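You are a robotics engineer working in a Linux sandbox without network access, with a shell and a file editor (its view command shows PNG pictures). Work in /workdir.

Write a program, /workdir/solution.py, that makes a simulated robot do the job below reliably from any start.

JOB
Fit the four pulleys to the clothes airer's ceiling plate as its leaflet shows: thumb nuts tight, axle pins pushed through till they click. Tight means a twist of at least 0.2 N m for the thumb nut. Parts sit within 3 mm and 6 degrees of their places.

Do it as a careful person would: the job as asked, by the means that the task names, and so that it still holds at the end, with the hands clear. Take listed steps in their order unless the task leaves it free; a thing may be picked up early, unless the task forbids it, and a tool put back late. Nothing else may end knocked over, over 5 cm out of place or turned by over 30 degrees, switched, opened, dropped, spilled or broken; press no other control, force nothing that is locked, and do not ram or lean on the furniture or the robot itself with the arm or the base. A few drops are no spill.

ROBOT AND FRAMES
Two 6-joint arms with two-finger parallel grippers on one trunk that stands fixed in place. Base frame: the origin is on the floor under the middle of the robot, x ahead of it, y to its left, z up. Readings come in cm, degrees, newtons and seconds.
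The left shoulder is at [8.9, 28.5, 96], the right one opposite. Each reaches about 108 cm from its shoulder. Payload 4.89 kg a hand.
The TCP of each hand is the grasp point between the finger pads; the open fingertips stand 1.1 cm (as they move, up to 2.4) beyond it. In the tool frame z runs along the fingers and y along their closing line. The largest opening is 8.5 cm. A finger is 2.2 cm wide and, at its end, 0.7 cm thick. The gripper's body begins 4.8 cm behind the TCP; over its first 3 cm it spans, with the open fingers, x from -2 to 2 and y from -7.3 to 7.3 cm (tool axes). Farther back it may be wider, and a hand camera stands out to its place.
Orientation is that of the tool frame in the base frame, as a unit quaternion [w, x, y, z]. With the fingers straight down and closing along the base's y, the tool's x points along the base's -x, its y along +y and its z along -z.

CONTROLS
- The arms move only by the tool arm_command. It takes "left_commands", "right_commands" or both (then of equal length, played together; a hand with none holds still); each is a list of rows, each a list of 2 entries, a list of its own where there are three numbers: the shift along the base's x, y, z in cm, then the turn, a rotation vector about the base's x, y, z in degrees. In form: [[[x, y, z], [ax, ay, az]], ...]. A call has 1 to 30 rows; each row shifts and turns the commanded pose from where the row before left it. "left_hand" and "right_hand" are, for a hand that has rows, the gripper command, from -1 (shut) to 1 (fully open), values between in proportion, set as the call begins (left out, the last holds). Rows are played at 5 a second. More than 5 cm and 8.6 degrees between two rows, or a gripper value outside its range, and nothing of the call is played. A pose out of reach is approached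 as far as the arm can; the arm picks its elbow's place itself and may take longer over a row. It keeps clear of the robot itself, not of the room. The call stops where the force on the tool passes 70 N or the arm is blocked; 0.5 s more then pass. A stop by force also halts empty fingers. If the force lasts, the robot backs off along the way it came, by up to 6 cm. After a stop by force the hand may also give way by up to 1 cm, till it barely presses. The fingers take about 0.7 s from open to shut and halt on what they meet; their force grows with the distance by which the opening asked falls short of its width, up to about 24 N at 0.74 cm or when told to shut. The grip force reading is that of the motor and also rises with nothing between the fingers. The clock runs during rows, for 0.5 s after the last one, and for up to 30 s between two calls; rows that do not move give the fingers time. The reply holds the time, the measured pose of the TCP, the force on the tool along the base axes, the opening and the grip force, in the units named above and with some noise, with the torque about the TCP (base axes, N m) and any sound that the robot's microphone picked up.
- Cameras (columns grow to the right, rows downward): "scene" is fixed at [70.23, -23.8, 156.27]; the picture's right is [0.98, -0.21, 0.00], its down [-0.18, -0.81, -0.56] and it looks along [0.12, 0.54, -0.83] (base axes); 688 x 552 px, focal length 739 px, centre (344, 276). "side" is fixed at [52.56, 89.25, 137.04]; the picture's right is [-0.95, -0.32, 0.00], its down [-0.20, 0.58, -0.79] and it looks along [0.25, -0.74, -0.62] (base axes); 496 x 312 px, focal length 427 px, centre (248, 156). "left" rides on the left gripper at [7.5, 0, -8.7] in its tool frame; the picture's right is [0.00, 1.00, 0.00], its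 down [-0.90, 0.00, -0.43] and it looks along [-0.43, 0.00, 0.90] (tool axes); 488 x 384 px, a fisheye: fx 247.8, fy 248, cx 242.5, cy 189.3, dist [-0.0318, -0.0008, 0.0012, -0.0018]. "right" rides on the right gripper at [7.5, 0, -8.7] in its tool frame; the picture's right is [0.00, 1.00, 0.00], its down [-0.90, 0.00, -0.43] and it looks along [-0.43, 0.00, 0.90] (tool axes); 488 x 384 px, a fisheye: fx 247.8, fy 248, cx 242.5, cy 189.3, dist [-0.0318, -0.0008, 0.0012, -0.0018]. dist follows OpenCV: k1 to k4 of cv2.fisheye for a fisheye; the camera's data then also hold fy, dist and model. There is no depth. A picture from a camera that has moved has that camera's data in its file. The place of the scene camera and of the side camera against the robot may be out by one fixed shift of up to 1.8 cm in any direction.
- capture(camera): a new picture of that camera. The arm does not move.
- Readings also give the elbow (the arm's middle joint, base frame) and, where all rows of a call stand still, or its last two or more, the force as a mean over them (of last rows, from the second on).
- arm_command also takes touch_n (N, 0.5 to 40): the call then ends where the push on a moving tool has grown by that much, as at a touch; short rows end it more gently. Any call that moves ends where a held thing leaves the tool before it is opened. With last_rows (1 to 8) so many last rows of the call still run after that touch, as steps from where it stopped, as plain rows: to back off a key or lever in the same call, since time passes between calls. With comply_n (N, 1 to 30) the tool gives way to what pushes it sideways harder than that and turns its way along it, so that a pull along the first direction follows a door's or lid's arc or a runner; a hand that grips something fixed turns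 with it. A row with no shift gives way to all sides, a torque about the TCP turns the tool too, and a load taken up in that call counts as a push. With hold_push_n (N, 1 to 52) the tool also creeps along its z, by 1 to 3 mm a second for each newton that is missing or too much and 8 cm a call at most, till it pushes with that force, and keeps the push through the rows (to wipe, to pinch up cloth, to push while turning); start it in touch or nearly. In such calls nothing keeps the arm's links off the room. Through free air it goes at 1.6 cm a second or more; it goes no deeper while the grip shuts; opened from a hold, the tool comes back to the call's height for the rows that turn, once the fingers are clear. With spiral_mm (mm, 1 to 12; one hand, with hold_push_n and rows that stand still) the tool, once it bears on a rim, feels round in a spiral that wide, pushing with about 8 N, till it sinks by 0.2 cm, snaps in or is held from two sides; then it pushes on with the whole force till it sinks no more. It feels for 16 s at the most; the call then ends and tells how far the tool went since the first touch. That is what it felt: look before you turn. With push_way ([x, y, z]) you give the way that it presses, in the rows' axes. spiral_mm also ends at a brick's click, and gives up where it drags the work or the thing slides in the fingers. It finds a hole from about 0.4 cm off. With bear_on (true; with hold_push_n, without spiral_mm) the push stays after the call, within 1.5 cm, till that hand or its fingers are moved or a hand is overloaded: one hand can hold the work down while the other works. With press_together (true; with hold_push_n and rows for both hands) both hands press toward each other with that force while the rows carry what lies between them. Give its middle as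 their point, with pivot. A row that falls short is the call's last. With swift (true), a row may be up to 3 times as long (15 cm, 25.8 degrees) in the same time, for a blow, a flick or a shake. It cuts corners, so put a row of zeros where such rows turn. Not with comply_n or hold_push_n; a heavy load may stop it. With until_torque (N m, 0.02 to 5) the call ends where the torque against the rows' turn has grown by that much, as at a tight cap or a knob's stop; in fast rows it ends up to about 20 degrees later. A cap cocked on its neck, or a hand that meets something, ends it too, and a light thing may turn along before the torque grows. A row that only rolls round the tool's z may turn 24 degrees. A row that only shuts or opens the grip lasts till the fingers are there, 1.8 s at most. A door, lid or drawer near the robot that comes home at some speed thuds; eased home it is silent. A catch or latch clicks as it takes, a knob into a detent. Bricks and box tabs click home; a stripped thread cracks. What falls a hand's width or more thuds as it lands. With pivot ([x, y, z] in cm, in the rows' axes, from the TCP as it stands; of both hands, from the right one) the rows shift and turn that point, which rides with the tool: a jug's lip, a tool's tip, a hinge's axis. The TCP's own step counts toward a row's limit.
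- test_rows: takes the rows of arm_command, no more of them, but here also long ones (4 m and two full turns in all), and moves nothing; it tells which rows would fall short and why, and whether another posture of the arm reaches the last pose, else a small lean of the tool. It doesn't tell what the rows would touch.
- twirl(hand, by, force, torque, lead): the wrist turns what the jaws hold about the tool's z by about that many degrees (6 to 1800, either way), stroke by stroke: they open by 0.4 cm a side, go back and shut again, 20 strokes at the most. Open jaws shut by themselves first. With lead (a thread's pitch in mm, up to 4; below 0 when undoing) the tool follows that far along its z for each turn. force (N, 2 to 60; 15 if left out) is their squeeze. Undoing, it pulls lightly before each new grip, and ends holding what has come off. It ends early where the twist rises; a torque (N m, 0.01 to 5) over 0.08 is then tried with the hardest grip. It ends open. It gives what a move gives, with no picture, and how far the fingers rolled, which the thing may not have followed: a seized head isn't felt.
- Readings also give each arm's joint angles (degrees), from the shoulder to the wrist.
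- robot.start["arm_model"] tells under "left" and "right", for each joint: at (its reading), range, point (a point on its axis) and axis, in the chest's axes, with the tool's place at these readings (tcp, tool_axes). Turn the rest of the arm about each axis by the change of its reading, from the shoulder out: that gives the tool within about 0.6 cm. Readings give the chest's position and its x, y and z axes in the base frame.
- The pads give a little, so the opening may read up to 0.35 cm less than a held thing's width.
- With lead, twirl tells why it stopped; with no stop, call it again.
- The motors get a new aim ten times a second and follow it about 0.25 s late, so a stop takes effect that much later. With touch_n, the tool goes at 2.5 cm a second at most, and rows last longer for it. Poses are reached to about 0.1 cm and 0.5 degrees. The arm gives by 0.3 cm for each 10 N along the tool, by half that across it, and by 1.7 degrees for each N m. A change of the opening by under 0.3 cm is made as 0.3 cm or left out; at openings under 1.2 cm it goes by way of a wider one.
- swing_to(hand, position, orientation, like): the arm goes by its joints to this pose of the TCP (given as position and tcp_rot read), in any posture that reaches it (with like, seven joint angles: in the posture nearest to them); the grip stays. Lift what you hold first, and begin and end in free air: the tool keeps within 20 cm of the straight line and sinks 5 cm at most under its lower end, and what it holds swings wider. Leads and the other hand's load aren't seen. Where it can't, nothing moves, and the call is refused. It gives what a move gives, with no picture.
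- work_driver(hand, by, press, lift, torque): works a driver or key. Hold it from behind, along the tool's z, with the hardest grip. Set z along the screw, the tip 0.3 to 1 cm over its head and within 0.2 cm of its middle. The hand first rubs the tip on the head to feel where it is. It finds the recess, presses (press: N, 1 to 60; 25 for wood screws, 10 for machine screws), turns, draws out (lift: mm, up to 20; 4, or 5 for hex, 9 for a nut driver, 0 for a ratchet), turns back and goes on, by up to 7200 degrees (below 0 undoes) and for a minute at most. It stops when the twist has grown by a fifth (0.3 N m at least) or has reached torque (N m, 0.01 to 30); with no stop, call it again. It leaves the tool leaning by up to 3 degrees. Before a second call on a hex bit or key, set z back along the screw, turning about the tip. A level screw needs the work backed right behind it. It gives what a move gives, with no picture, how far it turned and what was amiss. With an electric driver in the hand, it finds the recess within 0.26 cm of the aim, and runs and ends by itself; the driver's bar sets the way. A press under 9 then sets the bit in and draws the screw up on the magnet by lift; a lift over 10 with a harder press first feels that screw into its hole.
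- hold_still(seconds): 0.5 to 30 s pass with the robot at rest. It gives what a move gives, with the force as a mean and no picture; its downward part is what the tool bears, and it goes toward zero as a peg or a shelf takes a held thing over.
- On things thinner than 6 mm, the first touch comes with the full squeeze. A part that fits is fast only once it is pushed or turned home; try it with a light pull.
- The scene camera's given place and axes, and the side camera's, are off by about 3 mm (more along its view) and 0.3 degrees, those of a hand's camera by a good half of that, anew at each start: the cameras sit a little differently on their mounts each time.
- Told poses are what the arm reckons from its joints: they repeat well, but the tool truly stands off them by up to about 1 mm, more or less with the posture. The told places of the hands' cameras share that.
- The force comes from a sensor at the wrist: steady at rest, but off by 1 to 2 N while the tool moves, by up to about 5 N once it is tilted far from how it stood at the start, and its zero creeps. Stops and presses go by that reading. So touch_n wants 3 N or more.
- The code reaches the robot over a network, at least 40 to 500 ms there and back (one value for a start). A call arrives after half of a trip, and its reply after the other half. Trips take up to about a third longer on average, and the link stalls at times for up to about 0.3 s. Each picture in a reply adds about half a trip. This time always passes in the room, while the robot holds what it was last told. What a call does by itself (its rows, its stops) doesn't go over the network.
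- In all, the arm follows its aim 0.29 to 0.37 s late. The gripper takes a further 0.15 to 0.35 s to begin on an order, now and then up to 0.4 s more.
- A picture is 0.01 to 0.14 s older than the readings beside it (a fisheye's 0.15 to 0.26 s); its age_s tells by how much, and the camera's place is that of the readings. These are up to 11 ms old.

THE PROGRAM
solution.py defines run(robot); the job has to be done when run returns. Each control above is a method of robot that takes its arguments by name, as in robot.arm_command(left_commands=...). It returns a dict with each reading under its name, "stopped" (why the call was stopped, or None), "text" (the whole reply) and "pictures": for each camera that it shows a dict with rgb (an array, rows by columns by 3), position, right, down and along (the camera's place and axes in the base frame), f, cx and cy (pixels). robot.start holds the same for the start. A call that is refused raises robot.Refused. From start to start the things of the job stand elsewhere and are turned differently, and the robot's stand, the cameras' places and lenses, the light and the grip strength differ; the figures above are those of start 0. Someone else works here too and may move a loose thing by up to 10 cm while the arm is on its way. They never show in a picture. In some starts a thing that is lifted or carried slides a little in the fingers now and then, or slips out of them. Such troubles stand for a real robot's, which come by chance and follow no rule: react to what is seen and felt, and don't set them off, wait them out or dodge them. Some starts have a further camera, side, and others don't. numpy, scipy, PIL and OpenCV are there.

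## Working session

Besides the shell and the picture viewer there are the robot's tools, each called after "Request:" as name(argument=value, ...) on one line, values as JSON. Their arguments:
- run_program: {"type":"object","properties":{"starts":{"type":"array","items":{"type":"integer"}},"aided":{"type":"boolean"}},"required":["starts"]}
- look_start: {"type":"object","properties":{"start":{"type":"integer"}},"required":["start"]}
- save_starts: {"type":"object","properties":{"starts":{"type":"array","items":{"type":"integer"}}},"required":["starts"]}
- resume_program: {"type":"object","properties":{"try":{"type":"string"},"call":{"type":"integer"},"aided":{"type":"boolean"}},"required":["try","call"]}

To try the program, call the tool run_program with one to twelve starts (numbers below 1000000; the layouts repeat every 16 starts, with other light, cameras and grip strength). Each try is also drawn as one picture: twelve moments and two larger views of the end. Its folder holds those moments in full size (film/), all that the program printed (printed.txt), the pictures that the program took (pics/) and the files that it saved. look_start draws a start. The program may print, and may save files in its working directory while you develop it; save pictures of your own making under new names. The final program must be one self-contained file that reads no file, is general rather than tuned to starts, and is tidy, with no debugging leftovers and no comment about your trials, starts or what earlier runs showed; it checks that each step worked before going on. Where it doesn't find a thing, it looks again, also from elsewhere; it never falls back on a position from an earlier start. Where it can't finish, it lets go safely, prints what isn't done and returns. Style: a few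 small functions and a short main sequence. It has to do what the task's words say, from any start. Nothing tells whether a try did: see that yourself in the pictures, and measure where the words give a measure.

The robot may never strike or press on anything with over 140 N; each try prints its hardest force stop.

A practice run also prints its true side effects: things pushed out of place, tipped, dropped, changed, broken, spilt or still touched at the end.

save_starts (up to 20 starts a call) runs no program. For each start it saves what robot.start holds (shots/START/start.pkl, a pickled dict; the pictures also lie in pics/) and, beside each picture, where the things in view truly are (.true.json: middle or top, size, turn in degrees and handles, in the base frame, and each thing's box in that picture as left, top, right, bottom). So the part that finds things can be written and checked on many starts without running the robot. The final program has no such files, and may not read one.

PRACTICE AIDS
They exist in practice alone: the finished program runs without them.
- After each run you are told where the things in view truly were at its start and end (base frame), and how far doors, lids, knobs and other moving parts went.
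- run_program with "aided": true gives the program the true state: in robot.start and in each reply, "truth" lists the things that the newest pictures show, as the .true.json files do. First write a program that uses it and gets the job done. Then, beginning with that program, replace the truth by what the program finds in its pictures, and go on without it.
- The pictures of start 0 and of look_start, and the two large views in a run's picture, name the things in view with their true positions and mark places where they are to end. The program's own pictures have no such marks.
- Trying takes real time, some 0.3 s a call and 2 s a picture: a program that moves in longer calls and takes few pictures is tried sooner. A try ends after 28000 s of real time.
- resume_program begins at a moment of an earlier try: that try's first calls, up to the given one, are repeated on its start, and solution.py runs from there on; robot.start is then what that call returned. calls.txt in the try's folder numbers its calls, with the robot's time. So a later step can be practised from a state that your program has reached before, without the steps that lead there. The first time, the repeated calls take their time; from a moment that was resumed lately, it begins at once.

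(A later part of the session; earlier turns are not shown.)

View /workdir/v/s.png

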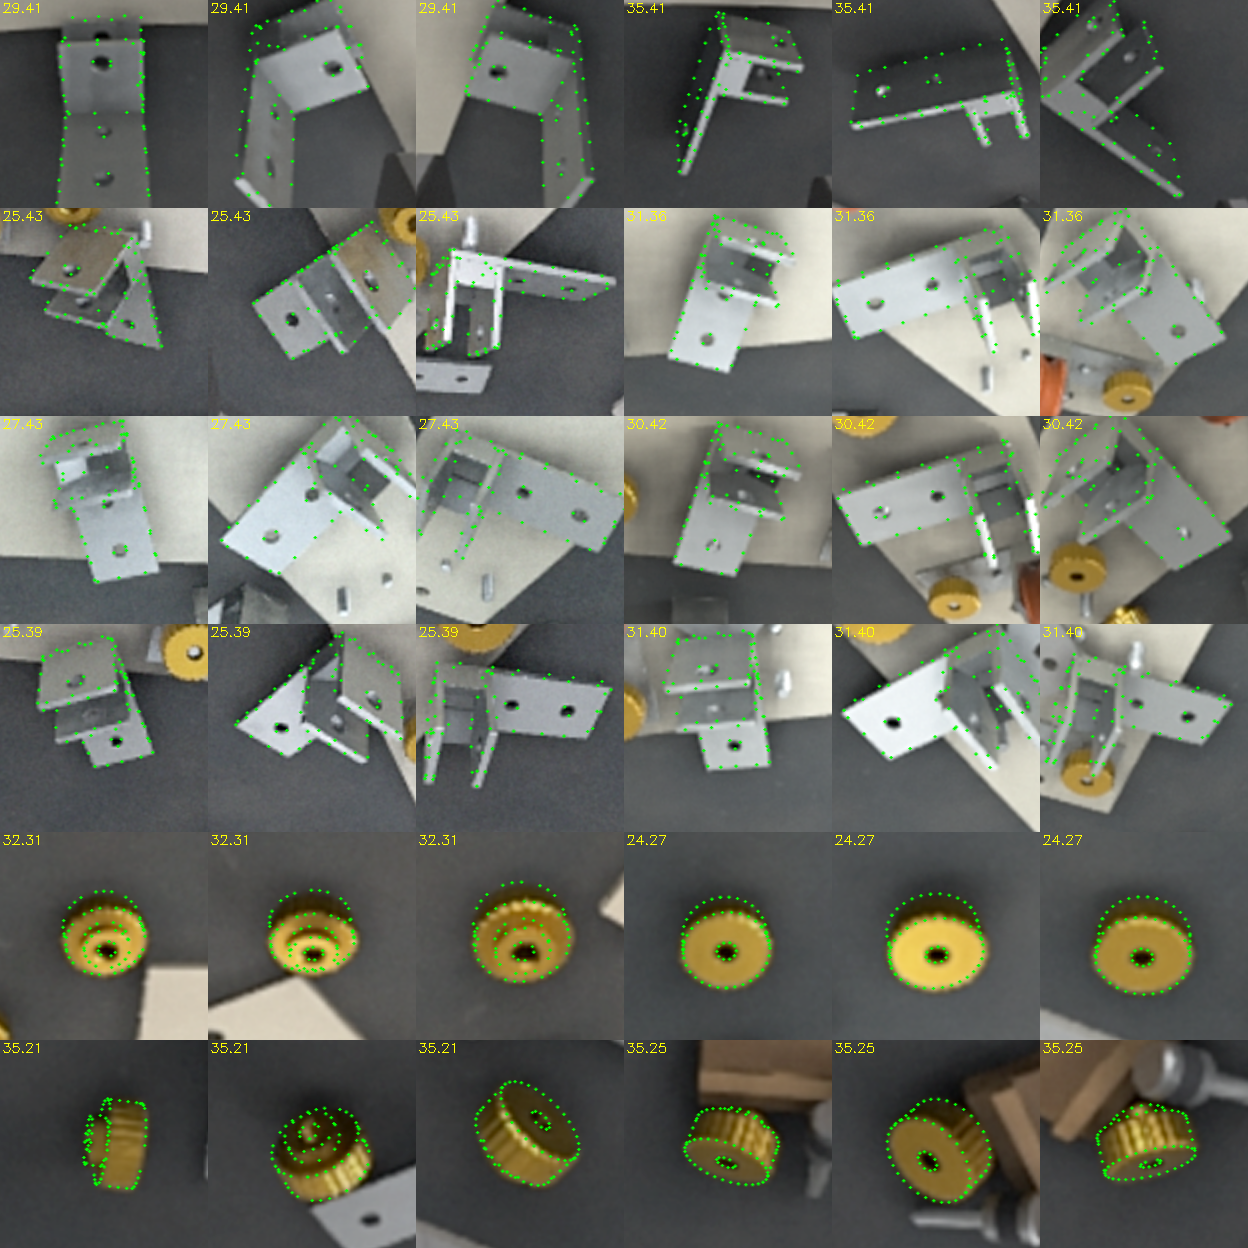

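```bash
cd /workdir; ls; ls src dev runs; wc -l src/*.py; cat build.sh resume.sh; nproc
```

```text
build.sh
dev
pics
resume.sh
runs
shots
solution.py
src
start0
v
dev:
arm0.py
arm1.py
base.py
big.py
cal1.npy
cal1.py
cal2.py
cal3.py
cal4.py
cam.py
crop.py
data.py
drops.py
e1.py
e10.py
e2.py
e3.py
e4.py
e5.py
e6.py
e7.py
e8.py
e9.py
exp1.py
g1.py
mc.py
mont.py
mounts.pkl
reach.py
reach2.py
reach3.py
samp.py
solid.py
t1.py
t2.py
t3.py
t4.py
t5.py
t6.py
t7.py
t8.py
t9.py
vis.py

runs:
002_start0
003_start0
004_start0
005_start0
006_start0
007_start0
008_start0
009_start0
010_start0
011_start0
012_start0
013_start0
014_start0
015_start0
016_start100
016_start101
016_start102
016_start103
016_start104
016_start97
016_start98
016_start99
017_start208
017_start210
017_start213
018_start208
018_start210
018_start211
018_start213
019_start224
019_start225
019_start226
019_start227
019_start228
019_start229
019_start230
019_start231
019_start232
019_start233
019_start234
019_start235

src:
a_geom.py
b_shapes.py
c_vision.py
d_arm.py
e_bench.py
f_handle.py
g_job.py
z_dev.py
   48 src/a_geom.py
  101 src/b_shapes.py
  129 src/c_vision.py
  127 src/d_arm.py
  137 src/e_bench.py
  171 src/f_handle.py
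  236 src/g_job.py
   50 src/z_dev.py
  999 total
#!/bin/sh
# dev: with logging; final: without
cd /workdir/src
if [ "$1" = final ]; then cat [a-g]_*.py | grep -v '  # dev$' > ../solution.py; else cat [a-g]_*.py z_dev.py $2 > ../solution.py; fi
python -m pyflakes ../solution.py 2>/dev/null; python -c "import ast;ast.parse(open('/workdir/solution.py').read())"
#!/bin/sh
# resume.sh RUN CALL COUNT [extra.py]: build a dev program that goes on from that step
cd /workdir
python - "$@" <<'PY'
import sys,pickle,base64
st=pickle.load(open(f'runs/{sys.argv[1]}/states.pkl','rb'))[int(sys.argv[2])]
open('src/zz_resume.txt','w').write(f"\nRESUME = {base64.b64encode(st)!r}\nCOUNT = {sys.argv[3]}\n"+(open(sys.argv[4]).read() if len(sys.argv)>4 else ''))
PY
./build.sh dev zz_resume.txt
2
```

```bash
cd /workdir/src; cat a_geom.py b_shapes.py c_vision.py
```

```text
"""Fit four pulleys to the airer's ceiling plate: yokes, thumb nuts, wheels, axle pins.

Lengths are in cm, angles in degrees, forces in N. A pose is a 4 x 4 matrix in the base frame.
"""
from typing import Callable, NamedTuple

import cv2
import numpy as np
from numpy.linalg import inv, norm
from scipy.ndimage import map_coordinates
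from scipy.optimize import least_squares
from scipy.spatial.transform import Rotation

X, Y, Z = np.eye(3)
DOWN = np.diag([-1.0, 1.0, -1.0])


# ---------------------------------------------------------------- geometry

def turn(vector):
    return cv2.Rodrigues(np.radians(np.asarray(vector, float)))[0]


def turn_of(rotation):
    return np.degrees(Rotation.from_matrix(rotation).as_rotvec())


def frame(position=(0, 0, 0), rotation=np.eye(3)):
    pose = np.eye(4)
    pose[:3, :3], pose[:3, 3] = rotation, position
    return pose


def at(pose, points=(0, 0, 0)):
    return np.asarray(points, float) @ pose[:3, :3].T + pose[:3, 3]


def heading(pose):
    return np.degrees(np.arctan2(pose[1, 0], pose[0, 0]))


def unit(vectors):
    return vectors / (norm(vectors, axis=-1, keepdims=True) + 1e-12)


def wrap(angle, period=360):
    return (angle + period / 2) % period - period / 2


# ---------------------------------------------------------------- outlines of the parts
# An outline has a row for each edge point: place, tangent, way to the brighter side, colour
# channel. It is given in the part's own frame, as seen from the point `eye` of that frame.

GREY, BLUE, BRASS, ORANGE = range(4)


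def edge_rows(points, tangents, brighter, channel):
    columns = np.broadcast_arrays(points, tangents, brighter)
    return np.hstack([*columns, np.full((len(points), 1), channel)])


def line(start, end, brighter, count, channel=GREY):
    start, end = np.array(start, float), np.array(end, float)
    along = (np.arange(count)[:, None] + 0.5) / count
    return edge_rows(start + along * (end - start), unit(end - start), brighter, channel)


def rectangle(x0, x1, half_width, z, x_count, y_count):
    w = half_width
    return np.vstack([line([x0, -w, z], [x1, -w, z], Y, x_count),
                      line([x0, w, z], [x1, w, z], -Y, x_count),
                      line([x0, -w, z], [x0, w, z], X, y_count),
                      line([x1, -w, z], [x1, w, z], -X, y_count)])


def circle(centre, axis, radius, count, channel=GREY):
    """The rim of a dark hole."""
    angle = (np.arange(count)[:, None] + 0.5) * 2 * np.pi / count
    out = np.cos(angle) * Y + np.sin(angle) * np.cross(axis, Y)
    return edge_rows(centre + radius * out, np.cross(axis, out), out, channel)


def drum(eye, axis, radius, half_length, channel):
    """The silhouette of a short cylinder about the origin."""
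    ends = []
    for side in (-1, 1):
        rim = circle(side * half_length * axis, axis, radius, 40, channel)
        sight = unit(eye - rim[:, :3])
        mantle = (sight * rim[:, 6:9]).sum(1)
        rim[:, 6:9] = -rim[:, :3]
        ends.append(rim[((mantle > 0) != (side * sight @ axis > 0)) & (abs(mantle) > 0.05)])
    return np.vstack(ends)


def rod(eye, radius, x0, x1, count, channel):
    """The two sides of a bright cylinder along x."""
    side = unit(np.cross(X, eye))
    return np.vstack([line(x0 * X + s * radius * side, x1 * X + s * radius * side, -s * side,
                           count, channel) for s in (-1, 1)])


def plate_outline(eye):
    """Origin: middle of the top face; x toward the studs."""
    holes = [circle(y * Y, Z, 0.435, 10) for y in (-14.1, 14.1)]
    return np.vstack([rectangle(-4.5, 4.5, 15.5, 0, 14, 36), *holes])


def yoke_outline(eye):
    """Origin: under the foot, midway between the cheeks; x toward the stud hole."""
    foot = np.vstack([line([1.2, -1.5, 0.3], [6, -1.5, 0.3], Y, 10),
                      line([1.2, 1.5, 0.3], [6, 1.5, 0.3], -Y, 10),
                      line([6.01, -1.5, 0.3], [6.01, 1.5, 0.3], -X, 8),
                      circle([4.6, 0, 0.3], Z, 0.32, 10)])
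    seen = foot[:, 0] - 1.2 > 3.1 * (foot[:, 0] - eye[0]) / (eye[2] - 0.3)
    return np.vstack([foot[seen], rectangle(0.75, 1.05, 1.5, 3.4, 1, 6),
                      rectangle(-1.05, -0.75, 1.5, 3.4, 1, 6)])


def nut_outline(eye):
    """Origin: middle; z along the thread."""
    rim = circle(0.7 * Z, Z, 1.2, 24, BRASS)
    rim[:, 6:9] *= -1
    return np.vstack([rim[rim[:, 6:9] @ unit(eye) > -0.3], circle(0.7 * Z, Z, 0.28, 12)])


def wheel_outline(eye):
    """Origin: middle; x along the bore."""
    rim = drum(eye, X, 1.8, 0.55, ORANGE)
    bore = circle(np.sign(eye[0]) * 0.62 * X, X, 0.32, 12)
    return np.vstack([rim[rim[:, 2] > -0.5], bore[:12 * int(abs(unit(eye)[0]) > 0.45)]])


def pin_outline(eye):
    """Origin: middle of the head; x toward the tip."""
    rows = [rod(eye, 0.28, 1.2, 3.1, 8, BLUE)]
    for x, radius, brighter in ((-0.35, 0.7, -X), (0.35, 0.7, X), (3.35, 0.2, -X)):
        rim = circle(x * X, X, radius, 20, BLUE)
        facing = rim[:, 6:9] @ unit(eye * [0, 1, 1]) > 0.5
        rim[:, 6:9] = brighter
        rows.append(rim[facing])
    return np.vstack(rows)


def outline_at(outline, pose, eye):
    rows = outline(at(inv(pose), eye))
    rotation = pose[:3, :3].T
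    return np.hstack([at(pose, rows[:, :3]), rows[:, 3:6] @ rotation, rows[:, 6:9] @ rotation,
                      rows[:, 9:]])


# ---------------------------------------------------------------- vision

class View:
    """A fisheye picture of a hand's camera. `mount` corrects the camera's told pose."""

    def __init__(self, picture, gap, mount):
        u, _, v = np.linalg.svd(np.array([picture[k] for k in ("right", "down", "along")]).T)
        self.told = frame(picture["position"], u @ v)
        self.focal = np.array([picture["f"], picture["fy"]])
        self.centre = np.array([picture["cx"], picture["cy"]])
        self.distortion = np.r_[picture["dist"][::-1], 1]
        self.gap = gap
        self.correct(mount)
        rgb = picture["rgb"].astype(np.float32)
        rgb /= np.median((rgb / (rgb.mean(2, keepdims=True) + 1e-3))[20:200, 80:-80], axis=(0, 1)) * 100
        r, g, b = np.moveaxis(rgb, 2, 0)
        self.channels = np.array([rgb.mean(2), b, np.clip(2 * g - r - 1.2 * b, 0, None),
                                  np.clip(np.minimum(r - 1.5 * g, 2 * (g - b)), 0, None)])

    def correct(self, mount):
        self.pose = self.told @ frame(mount[:3], turn(mount[3:]))
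        self.eye = at(self.pose)

    def pixels(self, points):
        q = (points - self.eye) @ self.pose[:3, :3]
        across = np.hypot(q[..., 0], q[..., 1]) + 1e-9
        angle = np.arctan2(across, q[..., 2])
        scale = angle * np.polyval(self.distortion, angle ** 2) / across
        return q[..., :2] * scale[..., None] * self.focal + self.centre

    def shows(self, pixels):
        """Which pixels lie in the picture and clear of the gripper."""
        u, v = np.moveaxis((pixels - self.centre) / self.focal, -1, 0)
        between = (abs(u) < 0.035 * self.gap) & (v < 0.52)
        return (np.hypot(u, v) < 0.94) & (v > -0.74) & ((v < 0.08) | between)

    def sample(self, channel, pixels):
        index = np.broadcast_arrays(channel, pixels[..., 1], pixels[..., 0])
        return map_coordinates(self.channels, index, order=1, mode="nearest")

    def slopes(self, channel, grid):
        """Directions of a channel's edges on a level grid of points, weak edges shorter."""
        pixels = self.pixels(grid).astype(np.float32)
        top = cv2.remap(self.channels[channel], pixels, None, cv2.INTER_LINEAR)
        slope = np.array(np.gradient(cv2.GaussianBlur(top, (0, 0), 0.7)))
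        return slope / np.sqrt((slope ** 2).sum(0) + 0.05 ** 2) * self.shows(pixels)


def scan(view, outline, centre, reach, yaws, step, count=1):
    """The best matches (score, pose) of a level part within `reach` of `centre`."""
    cells = int(reach / step)
    margin = int(norm(outline(20 * Z - 5 * X)[:, :2], axis=1).max() / step * 1.3) + 2
    ticks = np.arange(-cells - margin, cells + margin + 1) * step
    plane = np.dstack([*np.meshgrid(ticks, ticks, indexing="ij"), np.zeros((len(ticks),) * 2)])
    size, fields = 2 * cells + 1, {}
    scores = np.zeros((len(yaws), size, size), np.float32)
    for score, yaw in zip(scores, yaws):
        rows = outline_at(outline, frame(rotation=turn(yaw * Z)), view.eye - centre)
        for row in rows:
            level = round(row[2] / step) * step if reach > 5 else round(row[2], 1)
            key = int(row[9]), level
            if key not in fields:
                fields[key] = view.slopes(key[0], plane + centre + level * Z)
            sight = view.eye - centre - row[:3]
            tangent, brighter = (w[:2] - sight[:2] * w[2] / sight[2] for w in (row[3:6], row[6:9]))
            normal = unit(tangent[::-1] * [1, -1])
            normal *= np.sign(normal @ brighter) / len(rows)
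            i, j = np.round(row[:2] / step).astype(int) + margin
            along_x, along_y = fields[key][:, i:i + size, j:j + size]
            score += float(normal[0]) * along_x + float(normal[1]) * along_y
    best, matches = scores.max(0), []
    for _ in range(count):
        i, j = np.unravel_index(best.argmax(), best.shape)
        place = centre + np.array([i - cells, j - cells, 0]) * step
        matches.append((best[i, j], frame(place, turn(yaws[scores[:, i, j].argmax()] * Z))))
        cv2.circle(best, (int(j), int(i)), int(2.2 / step), -1, -1)
    return matches


def find_edges(view, rows, window):
    """For each visible outline point: the row, the edge's pixel, its normal, whether it is there."""
    rows = rows[view.shows(view.pixels(rows[:, :3]))]
    pixel = view.pixels(rows[:, :3])
    tangent, brighter = (view.pixels(rows[:, :3] + 0.01 * rows[:, k:k + 3]) - pixel for k in (3, 6))
    normal = unit(tangent[:, ::-1] * [1, -1])
    normal *= np.sign((normal * brighter).sum(1))[:, None]
    offsets = np.arange(-window - 0.75, window + 0.8, 0.25)
    path = pixel[:, None] + offsets[:, None] * normal[:, None]
    values = np.mean([view.sample(rows[:, 9:], path + s * unit(tangent)[:, None])
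                      for s in (-0.7, 0, 0.7)], axis=0)
    rise = values[:, 6:] - values[:, :-6]
    strength = rise.max(1)
    weight = np.clip(rise - 0.7 * strength[:, None], 0, None) + 1e-9
    weight *= abs(np.arange(rise.shape[1]) - rise.argmax(1)[:, None]) < 6
    offset = weight @ offsets[3:-3] / weight.sum(1)
    found = (strength > 0.06) & (abs(offset) < window - 0.2)
    return rows, pixel + offset[:, None] * normal, normal, found


def refine(views, outline, pose, freedom, mount=None, windows=(4, 2.5, 2)):
    """Fit the pose to the edges in the views. `freedom` is how far it may shift and turn along its
    own axes. A given `mount` is fitted too, in place. Gives the pose and the share of edges met."""
    spread = np.r_[freedom, [] if mount is None else [0.2] * 3 + [0.3] * 3]
    change = np.zeros(len(spread))

    def moved(change):
        step = change * spread
        if mount is not None:
            mount[:] = step[6:]
            for view in views:
                view.correct(mount)
        return pose @ frame(step[:3], turn(step[3:6]))

    def misses(change):
        placed = moved(change)
        return np.concatenate([((view.pixels(at(placed, points)) - pixels) * normals).sum(1)
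                               for view, points, pixels, normals in seen])

    for window in windows:
        placed, seen, total = moved(change), [], 0
        for view in views:
            rows, pixels, normals, found = find_edges(view, outline_at(outline, placed, view.eye), window)
            seen.append((view, at(inv(placed), rows[found, :3]), pixels[found], normals[found]))
            total += len(rows)
        change = least_squares(lambda c: np.r_[misses(c), 0.4 * c], change, loss="soft_l1",
                               f_scale=0.4).x
    return moved(change), (abs(misses(change)) < 0.9).sum() / max(total, 16)
```

```bash
cd /workdir/src; cat d_arm.py e_bench.py
```

```text
# ---------------------------------------------------------------- arms

class Setback(Exception):
    """A step did not work out and has to be begun again."""


def require(condition, complaint):
    if not condition:
        raise Setback(complaint)


def attitude(yaw, lean=(0, 0, 0)):
    """The tool pointing down, turned by yaw about the vertical and then tipped by `lean`."""
    return turn(lean) @ turn(yaw * Z) @ DOWN


def yaw_and_lean(pose):
    fingers = pose[:3, 2]
    lean = unit(np.cross(-Z, fingers)) * np.degrees(np.arccos(np.clip(-fingers[2], -1, 1)))
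    return heading(turn(-lean) @ pose[:3, :3] @ DOWN), lean


def raised(pose, height):
    return frame(height * Z) @ pose


class Arm:
    def __init__(self, robot, hand):
        self.robot, self.hand, self.reply = robot, hand, robot.start
        self.mount = np.zeros(6)
        model, joints = robot.start["arm_model"][hand], [0, 1, 3, 4, 5, 6]
        chest = frame(robot.start["chest position"], np.transpose(robot.start["chest axes"]))
        self.rest, self.ranges = (np.array(model[key])[joints] for key in ("at", "range"))
        self.pivots = at(chest, model["point"])[joints]
        self.axes = unit(np.array(model["axis"])[joints] @ chest[:3, :3].T)
        self.rest_pose = chest @ frame(model["tcp"], np.transpose(model["tool_axes"]))

    def read(self, name):
        return np.array(self.reply[f"{self.hand}_{name}"])

    def pose(self):
        w, *xyz = self.read("tcp_rot")
        return frame(self.read("position"), Rotation.from_quat([*xyz, w]).as_matrix())

    def joints_for(self, target):
        """Joint angles that reach the pose, or None."""
        angles = self.rest.astype(float)
        for _ in range(40):
            chain, pivots, axes = np.eye(4), [], []
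            for pivot, axis, angle in zip(self.pivots, self.axes, angles - self.rest):
                pivots.append(at(chain, pivot))
                axes.append(chain[:3, :3] @ axis)
                chain = chain @ frame(pivot, turn(angle * axis)) @ frame(-pivot)
            tool = chain @ self.rest_pose
            miss = np.r_[at(target) - at(tool), 0.35 * turn_of((target @ inv(tool))[:3, :3])]
            if norm(miss) < 0.02:
                return np.r_[angles[:5], wrap(angles[5])]
            gains = np.vstack([np.cross(axes, at(tool) - pivots).T, 20 * np.transpose(axes)])
            step = np.degrees(np.linalg.solve(gains.T @ gains + 0.3 * np.eye(6), gains.T @ miss))
            angles += step * min(1, 25 / abs(step[:5]).max())
            angles[2] = max(angles[2], 2)
        return None

    def reaches(self, target, headroom=7):
        """Whether the arm gets to the pose and straight above it, with the elbow still bent."""
        for height in (0, headroom):
            angles = self.joints_for(raised(target, height))
            if angles is None or angles[2] < 16 or (abs(angles - self.ranges.mean(1))
                                                    > np.ptp(self.ranges, axis=1) / 2 - 2).any():
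                return False
        return True

    def unwound(self, yaw, angles):
        """The yaw plus the whole turns with which the wrist joint stands at its angle."""
        return yaw + 360 * round((angles[[0, -1]] @ self.axes[[0, -1], 2] - yaw) / 360)

    def play(self, rows, opening=None, **options):
        """Play rows of (shift, turn). Tells whether they ran to their end."""
        if opening is not None:
            options[f"{self.hand}_hand"] = float(np.clip(opening / 4.25 - 1, -1, 1))
        for first in range(0, len(rows), 30):
            options[f"{self.hand}_commands"] = np.array(rows[first:first + 30], float).tolist()
            self.reply = self.robot.arm_command(**options)
            if self.reply["stopped"]:
                return False
        return True

    def shift(self, way, step=4.5, **options):
        count = int(norm(way) / step) + 1
        return self.play([(way / count, 0 * Z)] * count, **options)

    def grip(self, opening):
        self.play([(0 * Z, 0 * Z)] * 2, opening)
        return float(self.read("width"))

    def go(self, target, opening=None):
        """Move through free air on a straight line."""
        start, angles = self.pose(), self.joints_for(target)
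        require(angles is not None, "a pose is out of reach")
        (yaw0, lean0), (yaw1, lean1) = yaw_and_lean(start), yaw_and_lean(target)
        yaw0, yaw1 = self.unwound(yaw0, self.read("joint angles")), self.unwound(yaw1, angles)
        way = at(target) - at(start)
        count = int(max(norm(way) / 4.5, (abs(yaw1 - yaw0) + norm(lean1 - lean0)) / 8.4)) + 1
        turns = [attitude(yaw, lean) for yaw, lean in zip(np.linspace(yaw0, yaw1, count + 1),
                                                          np.linspace(lean0, lean1, count + 1))]
        rows = [(way / count, turn_of(b @ a.T)) for a, b in zip(turns, turns[1:])]
        require(self.play(rows + [(0 * Z, 0 * Z)], opening), "the arm was stopped on its way")
        require(norm(at(self.pose()) - at(target)) < 1, "the arm fell short")

    def aim(self, target, opening=None):
        """Go to the pose and take out what the arm then still stands off."""
        for _ in range(3):
            self.go(target, opening)
            miss, opening = inv(target) @ self.pose(), None
            if norm(at(miss)) < 0.06 and norm(turn_of(miss[:3, :3])) < 0.4:
                break

    def give(self, force):
        """How far the arm gives under a force on the tool."""
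        fingers = self.pose()[:3, 2]
        return 0.028 * force + 0.012 * (force @ fingers) * fingers

    def look(self):
        picture = self.robot.capture(camera=self.hand)["pictures"][self.hand]
        return View(picture, float(self.read("width")), self.mount)


# ---------------------------------------------------------------- the things on the bench

class Part(NamedTuple):
    name: str
    outline: Callable
    height: float    # of its origin above the bench, as it is laid out
    period: int      # it looks the same again after this turn about the vertical; 0: after any
    width: float     # between the fingers
    opening: float   # of the fingers on their way to it
    tips: tuple      # where the fingertips take it, in its own frame
    home: tuple      # of its origin, in the frame of a fitted yoke


YOKE = Part("yoke", yoke_outline, 0.0, 360, 3.0, 4.2, (0, 0, 1.4), (0, 0, 0))
NUT = Part("thumb nut", nut_outline, 0.7, 0, 2.56, 3.9, (0, 0, -0.25), (4.6, 0, 1.6))
WHEEL = Part("wheel", wheel_outline, 2.4, 180, 3.7, 4.8, (0, 0, -0.6), (0, 0, 2.5))
PIN = Part("axle pin", pin_outline, 1.5, 360, 1.38, 2.2, (-0.3, 0, -0.47), (-1.75, 0, 2.56))
PARTS = YOKE, NUT, WHEEL, PIN
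STATIONS = 10.8, 3.6, -3.6, -10.8   # along the plate, from the robot's left to its right
PLATE_THICKNESS = 0.4
BENCH = np.array([80.0, 22.0, 72.0])   # rough middle of the area that is searched
LOOKOUTS = [((-8, 14, 24), 0, 0), ((8, 8, 20), 0, 15), ((8, -12, 20), -15, 25), ((-4, -8, 23), 0, 5),
            ((-12, -14, 20), -20, 0), ((-14, 4, 18), 0, 0), ((6, 18, 18), 0, 10), ((2, -2, 16), 0, 15)]


class Bench:
    """Where the plate and the loose parts were last seen."""

    def __init__(self):
        self.plate = None
        self.loose = {part: [] for part in PARTS}
        self.laid_out = {}

    def level(self):
        return self.plate[2, 3] - PLATE_THICKNESS

    def skew(self):
        return wrap(heading(self.plate), 180)

    def along(self, x, left, z=0.0):
        """A point of the plate: x toward the studs, `left` toward the robot's left."""
        return at(self.plate, [x, left * np.sign(self.plate[1, 1]), z])

    def station(self, left):
        return frame(self.along(-2.25, left), self.plate[:3, :3])

    def home(self, part, left):
        pose = self.station(left) @ frame(part.home)
        return pose if part.period == 360 else frame(at(pose), turn(wrap(heading(pose), 180) * Z))

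    def find_plate(self, view):
        """Bring the plate's pose up to date. Tells how far it has moved."""
        before, freedom = self.plate, [0.5, 0.5, 0.03, 0, 0, 2]
        pose, quality = refine([view], plate_outline, before, freedom)
        if quality < 0.7:
            yaws = heading(before) + np.arange(-60, 60, 2)
            pose = scan(view, plate_outline, at(before), 14, yaws, 0.3)[0][1]
            pose, quality = refine([view], plate_outline, pose, freedom, windows=(8, 4, 2))
        log('plate', at(pose), heading(pose), quality)  # dev
        require(quality > 0.55, "the plate is not to be seen")
        pose[2, 3], self.plate = before[2, 3], pose
        return max(norm(at(pose, end * Y) - at(before, end * Y)) for end in (-11, 11))

    def spot(self, views, part, centre, reach):
        """Poses of the loose parts of one kind in the views, the clearest first."""
        centre = np.r_[centre[:2], self.level() + part.height]
        yaws = np.arange(-part.period / 2, part.period / 2 + 1, 10)
        matches, poses = [], []
        for view in views:
            for score, pose in scan(view, part.outline, centre, reach, yaws, 0.2, 8):
                if score > 0.45:
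                    window = np.clip(80 / norm(view.eye - at(pose)), 2.5, 5)
                    pose, quality = refine([view], part.outline, pose, [0.5, 0.5, 0, 0, 0, 8],
                                           windows=(window, 2.5, 2))
                    matches.append((score + quality, pose))
        taken = [at(self.home(part, left)) for left in STATIONS]
        for merit, pose in sorted(matches, key=lambda match: -match[0]):
            if merit > 1.4 and all(norm(middle(part, pose) - place) > 2.4 for place in taken):
                taken.append(middle(part, pose))
                poses.append(pose)
                log('  spot', part.name, at(pose), heading(pose), merit)  # dev
        return poses

    def clearance(self, point, but=None):
        """How far a point of the bench is from the nearest part or rack."""
        yokes = self.loose[YOKE] + [self.station(left) for left in STATIONS]
        discs = [(at(pose, x * X), 2.0) for pose in yokes if pose is not but for x in (0, 2.3, 4.6)]
        discs += [(at(pose), 1.3) for pose in self.loose[NUT] if pose is not but]
        discs += [(middle(part, pose), 3.3) for part in (WHEEL, PIN) for pose in self.laid_out[part]]
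        return min(norm((point - centre)[:2]) - radius for centre, radius in discs)


def middle(part, pose):
    return at(pose, (part is PIN) * 1.35 * X)


def look_around(arm, lookouts):
    views = []
    for offset, yaw, pitch in lookouts:
        arm.go(frame(BENCH + offset, turn(yaw * Z) @ turn(-pitch * Y) @ DOWN), 8.5)
        views.append(arm.look())
    return views


def calibrate(arm, bench, views):
    """Find the plate, and with it how the hand's camera sits and which side the studs are on."""
    yaws, centre = np.arange(-90, 90, 3), BENCH + PLATE_THICKNESS * Z
    matches = [(*scan(view, plate_outline, centre, 25, yaws, 0.4)[0], view) for view in views]
    _, plate, view = max(matches, key=lambda match: match[0])
    plate, quality = refine([view], plate_outline, plate, [1, 1, 2, 0, 0, 3], windows=(6, 3, 2))
    require(quality > 0.7, "the plate is not to be seen")
    close = []
    for offset, yaw, pitch in (((0, -8, 7), 70, 0), ((0, 0, 7), 0, 22), ((0, 8, 7), -70, 0),
                               ((2, 0, 12), 0, 0)):
        arm.go(plate @ frame(offset, turn(yaw * Z) @ turn(-pitch * Y) @ DOWN))
        close.append(arm.look())
    plate, quality = refine(close, plate_outline, plate, [1, 1, 1, 0, 0, 2], arm.mount, (6, 3, 2, 2))
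    require(quality > 0.85, "the plate has moved")
    studs = np.array([[2.35 + x, left + y, z] for left in STATIONS for z in (0, 0.7, 1.4)
                      for x in (-0.3, 0, 0.3) for y in (-0.3, 0, 0.3)])
    ways = [plate, plate @ frame(rotation=turn(180 * Z))]
    contrast = [close[-1].sample(GREY, close[-1].pixels(at(way, studs))).reshape(4, -1).std(1).sum()
                for way in ways]
    bench.plate = ways[int(np.argmax(contrast))]
    log('calibrated', at(bench.plate), heading(bench.plate), quality, arm.mount, np.array(contrast))  # dev
    for view in views:
        view.correct(arm.mount)


def survey(arm, bench):
    views = look_around(arm, LOOKOUTS[:4])
    calibrate(arm, bench, views)
    for part in PARTS:
        bench.loose[part] = bench.spot(views, part, BENCH, 36)[:4]
        bench.laid_out[part] = list(bench.loose[part])
```

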